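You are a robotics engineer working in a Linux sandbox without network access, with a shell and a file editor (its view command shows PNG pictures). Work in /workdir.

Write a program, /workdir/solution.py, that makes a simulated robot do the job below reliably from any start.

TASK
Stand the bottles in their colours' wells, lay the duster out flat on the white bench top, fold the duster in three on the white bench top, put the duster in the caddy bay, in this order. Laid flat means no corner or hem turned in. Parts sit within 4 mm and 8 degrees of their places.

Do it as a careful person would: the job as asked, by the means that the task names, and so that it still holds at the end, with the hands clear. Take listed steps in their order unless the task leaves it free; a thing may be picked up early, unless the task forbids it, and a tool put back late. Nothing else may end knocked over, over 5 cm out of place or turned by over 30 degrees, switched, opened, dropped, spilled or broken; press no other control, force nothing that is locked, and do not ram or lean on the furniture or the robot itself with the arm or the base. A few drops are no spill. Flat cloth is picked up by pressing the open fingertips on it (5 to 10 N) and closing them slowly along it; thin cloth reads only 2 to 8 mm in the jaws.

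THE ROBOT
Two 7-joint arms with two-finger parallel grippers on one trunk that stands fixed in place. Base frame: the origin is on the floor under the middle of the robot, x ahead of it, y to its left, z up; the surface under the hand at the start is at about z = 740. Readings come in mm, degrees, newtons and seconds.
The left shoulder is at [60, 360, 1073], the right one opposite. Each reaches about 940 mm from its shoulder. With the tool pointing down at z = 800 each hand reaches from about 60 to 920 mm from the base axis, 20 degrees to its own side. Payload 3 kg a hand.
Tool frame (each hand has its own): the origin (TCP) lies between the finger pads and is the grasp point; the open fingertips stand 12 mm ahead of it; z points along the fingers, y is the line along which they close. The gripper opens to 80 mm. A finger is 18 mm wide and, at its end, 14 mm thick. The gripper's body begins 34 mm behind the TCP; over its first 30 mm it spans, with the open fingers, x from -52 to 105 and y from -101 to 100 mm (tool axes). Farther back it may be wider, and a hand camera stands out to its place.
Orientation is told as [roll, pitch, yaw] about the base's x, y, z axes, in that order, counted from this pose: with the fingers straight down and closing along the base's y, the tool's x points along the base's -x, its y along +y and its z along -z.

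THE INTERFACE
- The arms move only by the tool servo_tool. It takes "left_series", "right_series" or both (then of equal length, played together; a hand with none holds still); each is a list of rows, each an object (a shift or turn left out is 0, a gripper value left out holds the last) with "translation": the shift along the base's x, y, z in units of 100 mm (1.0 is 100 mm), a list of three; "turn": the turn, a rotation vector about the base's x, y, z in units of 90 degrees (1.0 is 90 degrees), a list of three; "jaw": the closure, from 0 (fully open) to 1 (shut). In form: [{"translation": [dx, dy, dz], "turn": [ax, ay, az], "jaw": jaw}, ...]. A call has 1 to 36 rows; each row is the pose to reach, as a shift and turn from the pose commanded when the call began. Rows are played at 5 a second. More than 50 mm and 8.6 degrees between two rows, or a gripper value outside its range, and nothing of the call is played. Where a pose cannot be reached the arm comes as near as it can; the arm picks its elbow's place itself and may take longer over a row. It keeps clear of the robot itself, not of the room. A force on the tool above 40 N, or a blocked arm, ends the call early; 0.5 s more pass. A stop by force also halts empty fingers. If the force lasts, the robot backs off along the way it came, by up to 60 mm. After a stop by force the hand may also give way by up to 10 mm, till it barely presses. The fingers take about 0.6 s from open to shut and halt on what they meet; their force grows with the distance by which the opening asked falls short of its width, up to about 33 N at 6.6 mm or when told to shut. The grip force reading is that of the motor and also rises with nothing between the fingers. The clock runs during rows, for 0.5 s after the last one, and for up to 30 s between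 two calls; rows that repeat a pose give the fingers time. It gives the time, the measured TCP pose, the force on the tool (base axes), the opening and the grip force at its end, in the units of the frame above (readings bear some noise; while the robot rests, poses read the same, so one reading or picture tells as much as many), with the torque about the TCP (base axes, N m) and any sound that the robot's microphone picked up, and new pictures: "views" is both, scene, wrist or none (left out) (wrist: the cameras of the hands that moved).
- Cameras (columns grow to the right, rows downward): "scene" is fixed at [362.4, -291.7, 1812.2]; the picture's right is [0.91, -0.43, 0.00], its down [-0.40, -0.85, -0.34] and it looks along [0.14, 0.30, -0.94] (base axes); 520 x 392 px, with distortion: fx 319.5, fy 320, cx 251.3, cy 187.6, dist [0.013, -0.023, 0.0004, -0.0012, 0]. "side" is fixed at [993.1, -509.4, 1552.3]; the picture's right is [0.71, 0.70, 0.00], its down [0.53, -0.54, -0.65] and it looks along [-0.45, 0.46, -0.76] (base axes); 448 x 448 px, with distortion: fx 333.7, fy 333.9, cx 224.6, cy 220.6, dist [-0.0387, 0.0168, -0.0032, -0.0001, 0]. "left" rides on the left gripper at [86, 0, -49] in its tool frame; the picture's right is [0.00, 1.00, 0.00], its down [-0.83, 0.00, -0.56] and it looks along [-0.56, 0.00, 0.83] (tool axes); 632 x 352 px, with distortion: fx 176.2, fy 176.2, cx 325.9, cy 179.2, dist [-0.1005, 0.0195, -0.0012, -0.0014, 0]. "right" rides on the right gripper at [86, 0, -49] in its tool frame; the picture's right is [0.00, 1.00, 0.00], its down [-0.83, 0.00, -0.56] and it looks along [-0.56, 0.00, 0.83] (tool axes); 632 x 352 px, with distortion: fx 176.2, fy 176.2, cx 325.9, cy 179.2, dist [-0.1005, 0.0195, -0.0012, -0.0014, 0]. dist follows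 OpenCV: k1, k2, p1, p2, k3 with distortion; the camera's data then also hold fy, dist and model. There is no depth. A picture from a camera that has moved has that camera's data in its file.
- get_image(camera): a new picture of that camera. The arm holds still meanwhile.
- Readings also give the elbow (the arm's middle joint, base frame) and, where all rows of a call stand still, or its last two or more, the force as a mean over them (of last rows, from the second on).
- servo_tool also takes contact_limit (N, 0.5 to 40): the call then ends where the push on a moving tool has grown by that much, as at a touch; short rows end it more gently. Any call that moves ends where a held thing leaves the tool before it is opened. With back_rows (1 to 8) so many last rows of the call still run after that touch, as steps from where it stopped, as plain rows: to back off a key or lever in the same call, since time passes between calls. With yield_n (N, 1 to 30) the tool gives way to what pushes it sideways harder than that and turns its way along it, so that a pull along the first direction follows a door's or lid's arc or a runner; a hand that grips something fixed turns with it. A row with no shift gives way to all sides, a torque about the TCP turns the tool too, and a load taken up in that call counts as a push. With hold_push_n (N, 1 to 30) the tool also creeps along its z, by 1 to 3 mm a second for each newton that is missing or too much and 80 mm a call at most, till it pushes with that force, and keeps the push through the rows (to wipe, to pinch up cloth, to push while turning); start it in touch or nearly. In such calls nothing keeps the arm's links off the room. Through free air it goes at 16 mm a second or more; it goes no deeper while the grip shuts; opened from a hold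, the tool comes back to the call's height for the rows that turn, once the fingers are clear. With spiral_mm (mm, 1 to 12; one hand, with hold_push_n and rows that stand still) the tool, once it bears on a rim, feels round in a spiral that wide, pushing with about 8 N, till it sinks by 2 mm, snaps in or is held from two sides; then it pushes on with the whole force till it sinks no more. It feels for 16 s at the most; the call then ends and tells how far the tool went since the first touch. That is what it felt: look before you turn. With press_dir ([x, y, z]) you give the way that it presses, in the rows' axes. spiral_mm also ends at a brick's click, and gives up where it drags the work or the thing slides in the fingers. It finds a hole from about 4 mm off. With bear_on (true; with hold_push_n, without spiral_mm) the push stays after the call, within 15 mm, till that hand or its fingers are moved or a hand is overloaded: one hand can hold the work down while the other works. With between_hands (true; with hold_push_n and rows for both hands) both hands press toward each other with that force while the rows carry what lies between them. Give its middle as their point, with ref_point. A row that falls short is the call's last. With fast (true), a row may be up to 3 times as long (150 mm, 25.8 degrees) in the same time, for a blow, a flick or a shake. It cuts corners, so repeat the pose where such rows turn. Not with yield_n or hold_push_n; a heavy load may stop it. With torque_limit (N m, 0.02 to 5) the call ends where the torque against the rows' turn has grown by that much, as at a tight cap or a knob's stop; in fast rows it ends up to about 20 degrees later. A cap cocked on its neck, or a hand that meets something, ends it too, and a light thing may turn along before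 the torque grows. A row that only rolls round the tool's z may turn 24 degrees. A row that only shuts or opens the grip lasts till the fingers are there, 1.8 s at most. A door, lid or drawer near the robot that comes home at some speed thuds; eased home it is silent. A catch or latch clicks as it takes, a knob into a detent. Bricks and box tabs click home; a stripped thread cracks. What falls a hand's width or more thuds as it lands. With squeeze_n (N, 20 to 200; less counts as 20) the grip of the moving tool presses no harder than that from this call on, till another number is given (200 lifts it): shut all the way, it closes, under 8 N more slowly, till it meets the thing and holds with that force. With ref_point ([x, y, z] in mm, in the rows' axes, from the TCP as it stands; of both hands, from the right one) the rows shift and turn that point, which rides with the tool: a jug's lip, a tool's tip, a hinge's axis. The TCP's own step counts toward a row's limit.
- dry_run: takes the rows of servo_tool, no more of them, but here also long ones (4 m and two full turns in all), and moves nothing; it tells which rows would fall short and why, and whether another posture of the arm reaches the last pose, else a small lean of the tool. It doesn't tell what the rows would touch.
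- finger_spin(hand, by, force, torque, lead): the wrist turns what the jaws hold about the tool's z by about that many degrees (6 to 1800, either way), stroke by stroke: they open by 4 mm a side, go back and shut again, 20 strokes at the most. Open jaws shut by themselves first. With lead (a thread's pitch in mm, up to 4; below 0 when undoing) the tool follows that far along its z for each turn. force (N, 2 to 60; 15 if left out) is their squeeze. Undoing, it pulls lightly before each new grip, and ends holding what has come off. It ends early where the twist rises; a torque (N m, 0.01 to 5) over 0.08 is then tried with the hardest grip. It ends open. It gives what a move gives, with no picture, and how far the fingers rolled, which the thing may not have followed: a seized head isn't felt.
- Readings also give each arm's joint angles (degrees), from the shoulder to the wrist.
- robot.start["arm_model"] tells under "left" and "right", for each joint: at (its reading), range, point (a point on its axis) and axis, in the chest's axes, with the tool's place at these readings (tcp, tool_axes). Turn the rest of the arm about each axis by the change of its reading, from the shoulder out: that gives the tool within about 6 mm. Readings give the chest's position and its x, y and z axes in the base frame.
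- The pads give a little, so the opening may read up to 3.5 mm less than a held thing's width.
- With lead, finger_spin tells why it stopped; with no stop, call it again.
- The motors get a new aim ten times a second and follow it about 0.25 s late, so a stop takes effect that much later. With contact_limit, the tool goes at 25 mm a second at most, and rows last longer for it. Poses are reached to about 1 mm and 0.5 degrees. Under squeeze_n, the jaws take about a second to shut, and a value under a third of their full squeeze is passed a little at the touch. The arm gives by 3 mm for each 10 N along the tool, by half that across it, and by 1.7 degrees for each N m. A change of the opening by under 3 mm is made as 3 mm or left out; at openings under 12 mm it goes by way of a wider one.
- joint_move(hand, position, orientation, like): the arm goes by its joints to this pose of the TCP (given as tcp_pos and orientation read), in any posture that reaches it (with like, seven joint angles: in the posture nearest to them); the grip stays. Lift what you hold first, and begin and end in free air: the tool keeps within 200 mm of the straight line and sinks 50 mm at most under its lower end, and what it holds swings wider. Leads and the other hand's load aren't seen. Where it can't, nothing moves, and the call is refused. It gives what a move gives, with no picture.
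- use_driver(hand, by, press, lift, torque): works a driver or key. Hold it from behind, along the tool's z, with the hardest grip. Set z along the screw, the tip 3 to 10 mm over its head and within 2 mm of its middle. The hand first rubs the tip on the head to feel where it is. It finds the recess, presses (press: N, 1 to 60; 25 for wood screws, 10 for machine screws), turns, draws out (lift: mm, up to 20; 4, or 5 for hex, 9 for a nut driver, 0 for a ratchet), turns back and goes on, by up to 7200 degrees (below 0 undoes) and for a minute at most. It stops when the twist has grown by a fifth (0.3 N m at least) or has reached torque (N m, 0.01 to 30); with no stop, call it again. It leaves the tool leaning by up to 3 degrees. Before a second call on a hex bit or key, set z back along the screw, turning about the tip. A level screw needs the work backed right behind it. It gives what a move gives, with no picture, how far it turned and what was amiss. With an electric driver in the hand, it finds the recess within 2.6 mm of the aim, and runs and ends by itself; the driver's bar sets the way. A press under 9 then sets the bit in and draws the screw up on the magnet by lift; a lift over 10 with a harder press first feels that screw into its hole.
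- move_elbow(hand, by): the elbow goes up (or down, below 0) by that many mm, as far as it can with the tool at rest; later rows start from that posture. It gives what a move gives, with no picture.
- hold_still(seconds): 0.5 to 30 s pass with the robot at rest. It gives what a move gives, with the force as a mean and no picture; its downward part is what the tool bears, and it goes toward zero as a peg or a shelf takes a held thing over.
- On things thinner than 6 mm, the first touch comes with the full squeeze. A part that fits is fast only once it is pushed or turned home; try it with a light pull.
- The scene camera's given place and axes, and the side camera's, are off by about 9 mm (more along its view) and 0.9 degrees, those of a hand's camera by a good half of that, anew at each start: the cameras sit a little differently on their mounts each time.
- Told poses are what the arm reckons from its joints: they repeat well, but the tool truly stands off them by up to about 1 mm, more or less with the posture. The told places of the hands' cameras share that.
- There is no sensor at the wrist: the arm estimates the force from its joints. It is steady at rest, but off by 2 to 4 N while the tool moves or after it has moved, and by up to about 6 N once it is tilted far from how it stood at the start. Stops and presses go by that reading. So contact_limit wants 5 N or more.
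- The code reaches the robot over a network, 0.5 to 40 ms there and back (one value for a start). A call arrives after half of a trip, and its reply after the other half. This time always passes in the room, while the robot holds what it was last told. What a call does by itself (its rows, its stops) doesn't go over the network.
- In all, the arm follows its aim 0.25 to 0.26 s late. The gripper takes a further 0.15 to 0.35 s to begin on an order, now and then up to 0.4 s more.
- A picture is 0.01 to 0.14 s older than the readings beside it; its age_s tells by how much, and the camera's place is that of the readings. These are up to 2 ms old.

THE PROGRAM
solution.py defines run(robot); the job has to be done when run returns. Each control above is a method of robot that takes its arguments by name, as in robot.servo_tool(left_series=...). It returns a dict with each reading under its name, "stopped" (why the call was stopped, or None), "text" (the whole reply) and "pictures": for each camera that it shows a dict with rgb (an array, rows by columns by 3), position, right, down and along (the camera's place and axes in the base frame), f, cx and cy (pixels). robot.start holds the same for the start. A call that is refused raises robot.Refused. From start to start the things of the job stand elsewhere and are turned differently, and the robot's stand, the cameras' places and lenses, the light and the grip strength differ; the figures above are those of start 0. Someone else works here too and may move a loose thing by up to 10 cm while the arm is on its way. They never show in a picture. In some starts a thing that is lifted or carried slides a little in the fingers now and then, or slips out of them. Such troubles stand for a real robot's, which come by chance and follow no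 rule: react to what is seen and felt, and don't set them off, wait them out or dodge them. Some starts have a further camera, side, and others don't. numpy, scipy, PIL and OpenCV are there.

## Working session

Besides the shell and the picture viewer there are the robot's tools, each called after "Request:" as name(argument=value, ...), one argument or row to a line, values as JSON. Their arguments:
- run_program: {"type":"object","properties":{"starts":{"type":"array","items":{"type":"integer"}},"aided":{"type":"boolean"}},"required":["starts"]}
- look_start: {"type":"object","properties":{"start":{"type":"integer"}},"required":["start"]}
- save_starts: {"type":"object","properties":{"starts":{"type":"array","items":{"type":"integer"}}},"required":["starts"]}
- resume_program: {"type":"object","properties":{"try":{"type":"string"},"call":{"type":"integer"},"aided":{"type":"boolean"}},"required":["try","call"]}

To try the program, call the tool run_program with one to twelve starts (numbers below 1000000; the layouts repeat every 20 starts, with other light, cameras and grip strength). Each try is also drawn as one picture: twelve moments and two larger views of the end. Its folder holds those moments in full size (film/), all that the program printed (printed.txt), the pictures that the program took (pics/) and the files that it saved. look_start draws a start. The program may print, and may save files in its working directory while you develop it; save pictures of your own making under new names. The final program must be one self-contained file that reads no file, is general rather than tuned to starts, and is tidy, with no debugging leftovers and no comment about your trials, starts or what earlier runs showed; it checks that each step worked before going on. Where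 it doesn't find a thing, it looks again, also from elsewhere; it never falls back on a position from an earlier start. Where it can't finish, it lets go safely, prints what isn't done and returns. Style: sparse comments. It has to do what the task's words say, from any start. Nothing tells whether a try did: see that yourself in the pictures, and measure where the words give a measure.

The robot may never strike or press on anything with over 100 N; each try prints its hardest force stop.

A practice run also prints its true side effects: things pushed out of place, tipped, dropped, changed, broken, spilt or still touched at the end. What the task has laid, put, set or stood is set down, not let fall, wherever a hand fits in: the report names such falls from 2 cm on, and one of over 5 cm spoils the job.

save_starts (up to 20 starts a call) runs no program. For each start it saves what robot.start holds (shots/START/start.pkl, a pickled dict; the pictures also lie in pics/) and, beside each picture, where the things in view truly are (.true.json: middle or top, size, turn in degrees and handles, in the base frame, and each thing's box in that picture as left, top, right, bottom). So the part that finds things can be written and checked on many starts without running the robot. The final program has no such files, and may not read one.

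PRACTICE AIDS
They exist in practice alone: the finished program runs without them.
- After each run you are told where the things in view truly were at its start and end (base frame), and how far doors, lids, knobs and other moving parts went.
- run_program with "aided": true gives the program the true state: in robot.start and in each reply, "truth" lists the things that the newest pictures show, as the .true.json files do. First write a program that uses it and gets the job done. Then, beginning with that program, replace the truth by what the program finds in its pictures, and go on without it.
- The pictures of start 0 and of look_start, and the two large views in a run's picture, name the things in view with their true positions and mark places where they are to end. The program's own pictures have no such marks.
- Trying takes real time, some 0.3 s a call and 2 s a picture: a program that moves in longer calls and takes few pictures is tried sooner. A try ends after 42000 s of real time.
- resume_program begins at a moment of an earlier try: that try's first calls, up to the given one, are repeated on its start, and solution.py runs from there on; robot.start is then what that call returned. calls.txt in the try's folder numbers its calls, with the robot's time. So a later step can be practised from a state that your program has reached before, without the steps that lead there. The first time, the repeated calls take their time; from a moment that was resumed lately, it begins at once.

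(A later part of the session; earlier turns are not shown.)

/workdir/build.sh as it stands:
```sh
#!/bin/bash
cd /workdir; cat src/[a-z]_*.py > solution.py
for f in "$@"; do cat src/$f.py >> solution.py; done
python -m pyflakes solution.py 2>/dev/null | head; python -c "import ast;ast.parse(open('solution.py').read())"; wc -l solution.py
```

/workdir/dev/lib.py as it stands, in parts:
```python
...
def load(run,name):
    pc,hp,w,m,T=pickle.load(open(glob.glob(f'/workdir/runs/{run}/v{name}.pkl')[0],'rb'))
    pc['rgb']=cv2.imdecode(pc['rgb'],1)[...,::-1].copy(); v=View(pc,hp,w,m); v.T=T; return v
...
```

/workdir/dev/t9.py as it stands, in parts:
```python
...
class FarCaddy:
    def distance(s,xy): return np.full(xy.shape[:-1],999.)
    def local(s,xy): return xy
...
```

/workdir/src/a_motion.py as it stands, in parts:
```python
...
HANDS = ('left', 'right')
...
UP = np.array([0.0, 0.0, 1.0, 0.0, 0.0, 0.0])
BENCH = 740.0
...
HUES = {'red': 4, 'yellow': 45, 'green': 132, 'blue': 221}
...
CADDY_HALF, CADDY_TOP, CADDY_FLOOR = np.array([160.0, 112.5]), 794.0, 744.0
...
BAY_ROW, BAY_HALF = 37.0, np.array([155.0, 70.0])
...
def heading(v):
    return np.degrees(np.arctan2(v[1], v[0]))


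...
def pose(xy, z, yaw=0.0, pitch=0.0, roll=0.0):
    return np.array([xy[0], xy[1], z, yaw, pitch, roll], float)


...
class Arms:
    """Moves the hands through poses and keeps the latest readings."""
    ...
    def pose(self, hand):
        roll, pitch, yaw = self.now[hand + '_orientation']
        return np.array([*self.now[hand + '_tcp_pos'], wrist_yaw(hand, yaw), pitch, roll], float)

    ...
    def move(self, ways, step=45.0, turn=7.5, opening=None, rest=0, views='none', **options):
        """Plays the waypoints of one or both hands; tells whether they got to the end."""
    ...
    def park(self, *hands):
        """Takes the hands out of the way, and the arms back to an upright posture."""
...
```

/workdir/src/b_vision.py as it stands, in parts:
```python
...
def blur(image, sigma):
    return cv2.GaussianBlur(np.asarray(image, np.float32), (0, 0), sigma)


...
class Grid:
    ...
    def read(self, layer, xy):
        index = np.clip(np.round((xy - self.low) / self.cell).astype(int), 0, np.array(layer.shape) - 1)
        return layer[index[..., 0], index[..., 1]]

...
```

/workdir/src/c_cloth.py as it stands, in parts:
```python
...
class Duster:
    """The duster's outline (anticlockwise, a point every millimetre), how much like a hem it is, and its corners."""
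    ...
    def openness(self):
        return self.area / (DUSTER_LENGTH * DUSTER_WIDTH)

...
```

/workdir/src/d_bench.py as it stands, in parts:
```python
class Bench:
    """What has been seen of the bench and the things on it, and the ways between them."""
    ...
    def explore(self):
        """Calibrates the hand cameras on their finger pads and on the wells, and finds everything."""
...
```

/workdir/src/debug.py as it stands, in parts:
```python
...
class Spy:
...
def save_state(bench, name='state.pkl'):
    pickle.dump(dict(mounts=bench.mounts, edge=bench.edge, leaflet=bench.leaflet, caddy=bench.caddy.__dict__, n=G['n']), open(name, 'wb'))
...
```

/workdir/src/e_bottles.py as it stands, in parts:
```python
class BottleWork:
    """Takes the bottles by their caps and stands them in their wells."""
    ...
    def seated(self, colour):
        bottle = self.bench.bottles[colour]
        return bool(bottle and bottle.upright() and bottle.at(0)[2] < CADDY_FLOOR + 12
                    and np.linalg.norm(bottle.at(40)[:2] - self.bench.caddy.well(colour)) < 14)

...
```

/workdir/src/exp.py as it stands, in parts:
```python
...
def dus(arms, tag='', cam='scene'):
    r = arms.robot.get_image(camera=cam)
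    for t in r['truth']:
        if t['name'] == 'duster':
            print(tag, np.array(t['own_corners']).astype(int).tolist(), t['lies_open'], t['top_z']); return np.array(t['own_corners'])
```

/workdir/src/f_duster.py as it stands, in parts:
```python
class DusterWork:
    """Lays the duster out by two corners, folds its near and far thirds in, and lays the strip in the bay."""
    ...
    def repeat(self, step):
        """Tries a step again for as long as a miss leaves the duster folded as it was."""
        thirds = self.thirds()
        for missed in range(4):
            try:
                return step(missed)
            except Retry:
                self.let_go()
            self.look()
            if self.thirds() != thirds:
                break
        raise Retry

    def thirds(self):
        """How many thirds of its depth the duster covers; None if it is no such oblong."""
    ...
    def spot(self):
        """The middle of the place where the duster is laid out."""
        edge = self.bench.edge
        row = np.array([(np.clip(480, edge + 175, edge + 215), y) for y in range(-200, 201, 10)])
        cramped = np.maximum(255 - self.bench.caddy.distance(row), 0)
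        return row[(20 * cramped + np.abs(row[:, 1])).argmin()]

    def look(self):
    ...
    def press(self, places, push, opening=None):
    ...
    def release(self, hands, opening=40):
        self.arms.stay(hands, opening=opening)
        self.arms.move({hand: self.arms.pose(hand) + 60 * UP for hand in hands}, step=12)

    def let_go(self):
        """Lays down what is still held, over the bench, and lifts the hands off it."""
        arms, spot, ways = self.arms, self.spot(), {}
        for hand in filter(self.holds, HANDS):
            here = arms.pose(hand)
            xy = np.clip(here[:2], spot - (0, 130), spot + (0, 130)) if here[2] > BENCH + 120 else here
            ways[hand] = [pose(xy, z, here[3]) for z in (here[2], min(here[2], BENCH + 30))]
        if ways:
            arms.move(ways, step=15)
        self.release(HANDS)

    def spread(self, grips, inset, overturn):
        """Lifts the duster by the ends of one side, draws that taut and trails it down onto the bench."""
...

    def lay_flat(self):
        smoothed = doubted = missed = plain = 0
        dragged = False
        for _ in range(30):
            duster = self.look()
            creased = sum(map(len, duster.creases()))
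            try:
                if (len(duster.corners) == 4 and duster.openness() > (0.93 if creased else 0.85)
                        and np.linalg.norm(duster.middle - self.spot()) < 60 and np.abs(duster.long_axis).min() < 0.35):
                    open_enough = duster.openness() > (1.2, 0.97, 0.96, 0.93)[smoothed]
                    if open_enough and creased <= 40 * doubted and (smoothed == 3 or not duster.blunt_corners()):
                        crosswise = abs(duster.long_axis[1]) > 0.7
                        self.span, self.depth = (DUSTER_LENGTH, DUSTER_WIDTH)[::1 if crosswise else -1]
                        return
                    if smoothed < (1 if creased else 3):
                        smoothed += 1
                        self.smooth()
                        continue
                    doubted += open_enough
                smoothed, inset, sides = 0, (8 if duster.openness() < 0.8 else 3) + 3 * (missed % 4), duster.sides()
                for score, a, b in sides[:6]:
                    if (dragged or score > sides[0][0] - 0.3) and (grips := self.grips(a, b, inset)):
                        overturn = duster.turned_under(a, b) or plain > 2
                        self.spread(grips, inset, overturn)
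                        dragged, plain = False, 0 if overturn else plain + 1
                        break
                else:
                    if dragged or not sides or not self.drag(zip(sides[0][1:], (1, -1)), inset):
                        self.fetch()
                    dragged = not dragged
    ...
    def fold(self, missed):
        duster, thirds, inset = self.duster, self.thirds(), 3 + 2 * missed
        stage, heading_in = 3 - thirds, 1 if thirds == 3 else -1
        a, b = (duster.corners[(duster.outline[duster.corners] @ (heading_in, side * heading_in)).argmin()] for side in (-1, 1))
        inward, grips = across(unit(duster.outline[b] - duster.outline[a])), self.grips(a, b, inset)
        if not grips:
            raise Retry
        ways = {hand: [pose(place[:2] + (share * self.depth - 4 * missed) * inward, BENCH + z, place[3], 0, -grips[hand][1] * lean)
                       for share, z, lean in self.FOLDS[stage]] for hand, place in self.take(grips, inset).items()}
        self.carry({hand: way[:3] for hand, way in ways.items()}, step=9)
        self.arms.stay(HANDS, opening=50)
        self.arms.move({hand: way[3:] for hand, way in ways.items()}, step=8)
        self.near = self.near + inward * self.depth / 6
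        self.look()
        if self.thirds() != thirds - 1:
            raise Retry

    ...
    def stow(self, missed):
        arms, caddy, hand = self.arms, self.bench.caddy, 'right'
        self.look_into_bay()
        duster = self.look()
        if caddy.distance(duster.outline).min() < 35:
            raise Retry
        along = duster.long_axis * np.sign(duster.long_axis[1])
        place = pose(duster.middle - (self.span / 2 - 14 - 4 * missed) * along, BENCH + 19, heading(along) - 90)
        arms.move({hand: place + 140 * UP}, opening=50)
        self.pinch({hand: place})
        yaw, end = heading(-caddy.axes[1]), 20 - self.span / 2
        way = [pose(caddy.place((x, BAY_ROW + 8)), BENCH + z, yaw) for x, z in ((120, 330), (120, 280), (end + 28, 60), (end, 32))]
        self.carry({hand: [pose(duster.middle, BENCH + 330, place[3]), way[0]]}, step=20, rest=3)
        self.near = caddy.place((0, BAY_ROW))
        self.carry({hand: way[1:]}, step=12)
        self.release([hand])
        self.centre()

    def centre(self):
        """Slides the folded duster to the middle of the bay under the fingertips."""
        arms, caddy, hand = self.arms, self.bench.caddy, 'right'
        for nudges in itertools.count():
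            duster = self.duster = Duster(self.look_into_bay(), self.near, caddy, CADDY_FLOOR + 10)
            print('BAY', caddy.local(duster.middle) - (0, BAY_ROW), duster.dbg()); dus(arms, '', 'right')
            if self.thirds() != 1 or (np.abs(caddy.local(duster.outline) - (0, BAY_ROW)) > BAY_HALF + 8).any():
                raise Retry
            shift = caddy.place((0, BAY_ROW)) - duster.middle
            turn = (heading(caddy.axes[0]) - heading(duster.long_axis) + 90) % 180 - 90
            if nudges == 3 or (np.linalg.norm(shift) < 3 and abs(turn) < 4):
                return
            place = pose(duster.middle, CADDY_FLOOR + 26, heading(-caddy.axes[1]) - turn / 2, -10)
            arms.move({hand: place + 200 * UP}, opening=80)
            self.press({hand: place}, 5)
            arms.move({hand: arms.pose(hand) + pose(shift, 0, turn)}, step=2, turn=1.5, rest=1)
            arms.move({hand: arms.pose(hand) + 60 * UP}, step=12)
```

```bash
cd /workdir && python - <<'E'
p='src/c_cloth.py'; s=open(p).read()
s+='''
    def flap(self, direction):
        """How far the top layer reaches in this direction from its fold to its hem."""
        rays = self.outline[self.inward @ direction > 0.9] + np.arange(8, 130)[:, None, None] * direction
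        ended = (self.grid.read(blur(self.hem_map, 1.5), rays) > 0.5) | ~self.grid.read(self.mask, rays)
        return 8 + np.median(np.cumprod(~ended, 0).sum(0))
'''
open(p,'w').write(s)
p='src/f_duster.py'; s=open(p).read()
def rep(a,b):
    global s
    assert s.count(a)==1,a
    s=s.replace(a,b)
rep("np.maximum(255 -","np.maximum(285 -")
rep("""            arms.move(ways, step=15)
        self.release(HANDS)
""","""            arms.move(ways, step=15)
        if low := [hand for hand in HANDS if hand in ways or arms.pose(hand)[2] < BENCH + 120]:
            self.release(low)
""")
rep("""            try:
                if (len(duster.corners) == 4 and duster.openness() > (0.93 if creased else 0.85)
                        and np.linalg.norm(duster.middle - self.spot()) < 60 and np.abs(duster.long_axis).min() < 0.35):
""","""            try:
                if self.in_place() and duster.openness() > (0.93 if creased else 0.85):
""")
rep("if (dragged or score >","if (dragged or self.in_place() or score >")
rep("""    def lay_flat(self):
""","""    def in_place(self):
        duster = self.duster
        return (len(duster.corners) == 4 and duster.openness() > 0.6 and np.abs(duster.long_axis).min() < 0.3
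                and np.abs(duster.middle - self.spot()).max() < 70 and duster.outline[:, 0].min() > self.bench.edge + 15
                and self.bench.caddy.distance(duster.outline).min() > 108)

    def lay_flat(self):
""")
rep("self.thirds(), 3 + 2 * missed","self.thirds(), 3 + missed")
rep("(share * self.depth - 4 * missed)","(share * self.depth - 2 * missed)")
rep("""        self.look()
        if self.thirds() != thirds - 1:
""","""        flap = self.look().flap(inward)
        print('flap', flap, end=' ')
        if self.thirds() != thirds - 1 or flap < 0.22 * self.depth:
""")
rep("20 - self.span / 2","30 - self.span / 2"); rep("BAY_ROW + 8","BAY_ROW + 5")
rep("""            place = pose(duster.middle, CADDY_FLOOR + 26, heading(-caddy.axes[1]) - turn / 2, -10)
            arms.move({hand: place + 200 * UP}, opening=80)
            self.press({hand: place}, 5)
""","""            place = pose(duster.middle, CADDY_FLOOR + 23 - nudges, heading(-caddy.axes[1]) - turn / 2, -10)
            arms.move({hand: [place + 200 * UP, place + 30 * UP]}, opening=80)
            arms.move({hand: place}, step=4, contact_limit=8)
""")
rep("""print('BAY', caddy.local(duster.middle) - (0, BAY_ROW), duster.dbg()); dus(arms, '', 'right')""",
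"""t = G['spy'].T.get('duster', (0, {'centre': [0, 0]}))[1]; print('BAY', (caddy.local(duster.middle) - (0, BAY_ROW)).round(), (caddy.local(t['centre']) - (0, BAY_ROW)).round(), f'{duster.length:.0f}x{duster.width:.0f} a{heading(duster.long_axis):.0f}', t.get('lies_open'), end='; ')""")
open(p,'w').write(s)
E
cat > src/run_all.py <<'E'
def run(robot):
    t0 = time.time()
    arms = Arms(Spy(robot)); bench = Bench(arms)
    try:
        bench.explore(); save_state(bench)
        work = BottleWork(arms, bench); work.run()
        arms.park(*HANDS); save_state(bench)
        print('seated', sum(work.seated(c) for c in HUES), 'calls', G['n'], end='; ')
        if all(map(work.seated, HUES)): DusterWork(arms, bench).run()
        arms.park(*HANDS)
    except (Failed, Retry) as e: print('failed', e)
    print('real', round(time.time() - t0))
E
./build.sh debug run_all; cd dev; python - <<'E'
from t9 import *
L=dict(pickle.load(open('/workdir/runs/031_start57/looks.pkl','rb')))
for k,s in ((29,1),(40,-1),(189,1),(200,-1),(397,1),(541,1),(653,1),(664,-1)):
    v=load('031_start57',f'{k:03d}r'); d=Duster([v],L[k],FarCaddy()); print(k,d.flap(np.array([s,0])))
E
```

```text
1487 solution.py
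29 77.0
40 67.0
189 44.0
200 72.0
397 72.0
541 18.0
653 72.0
664 60.0
```

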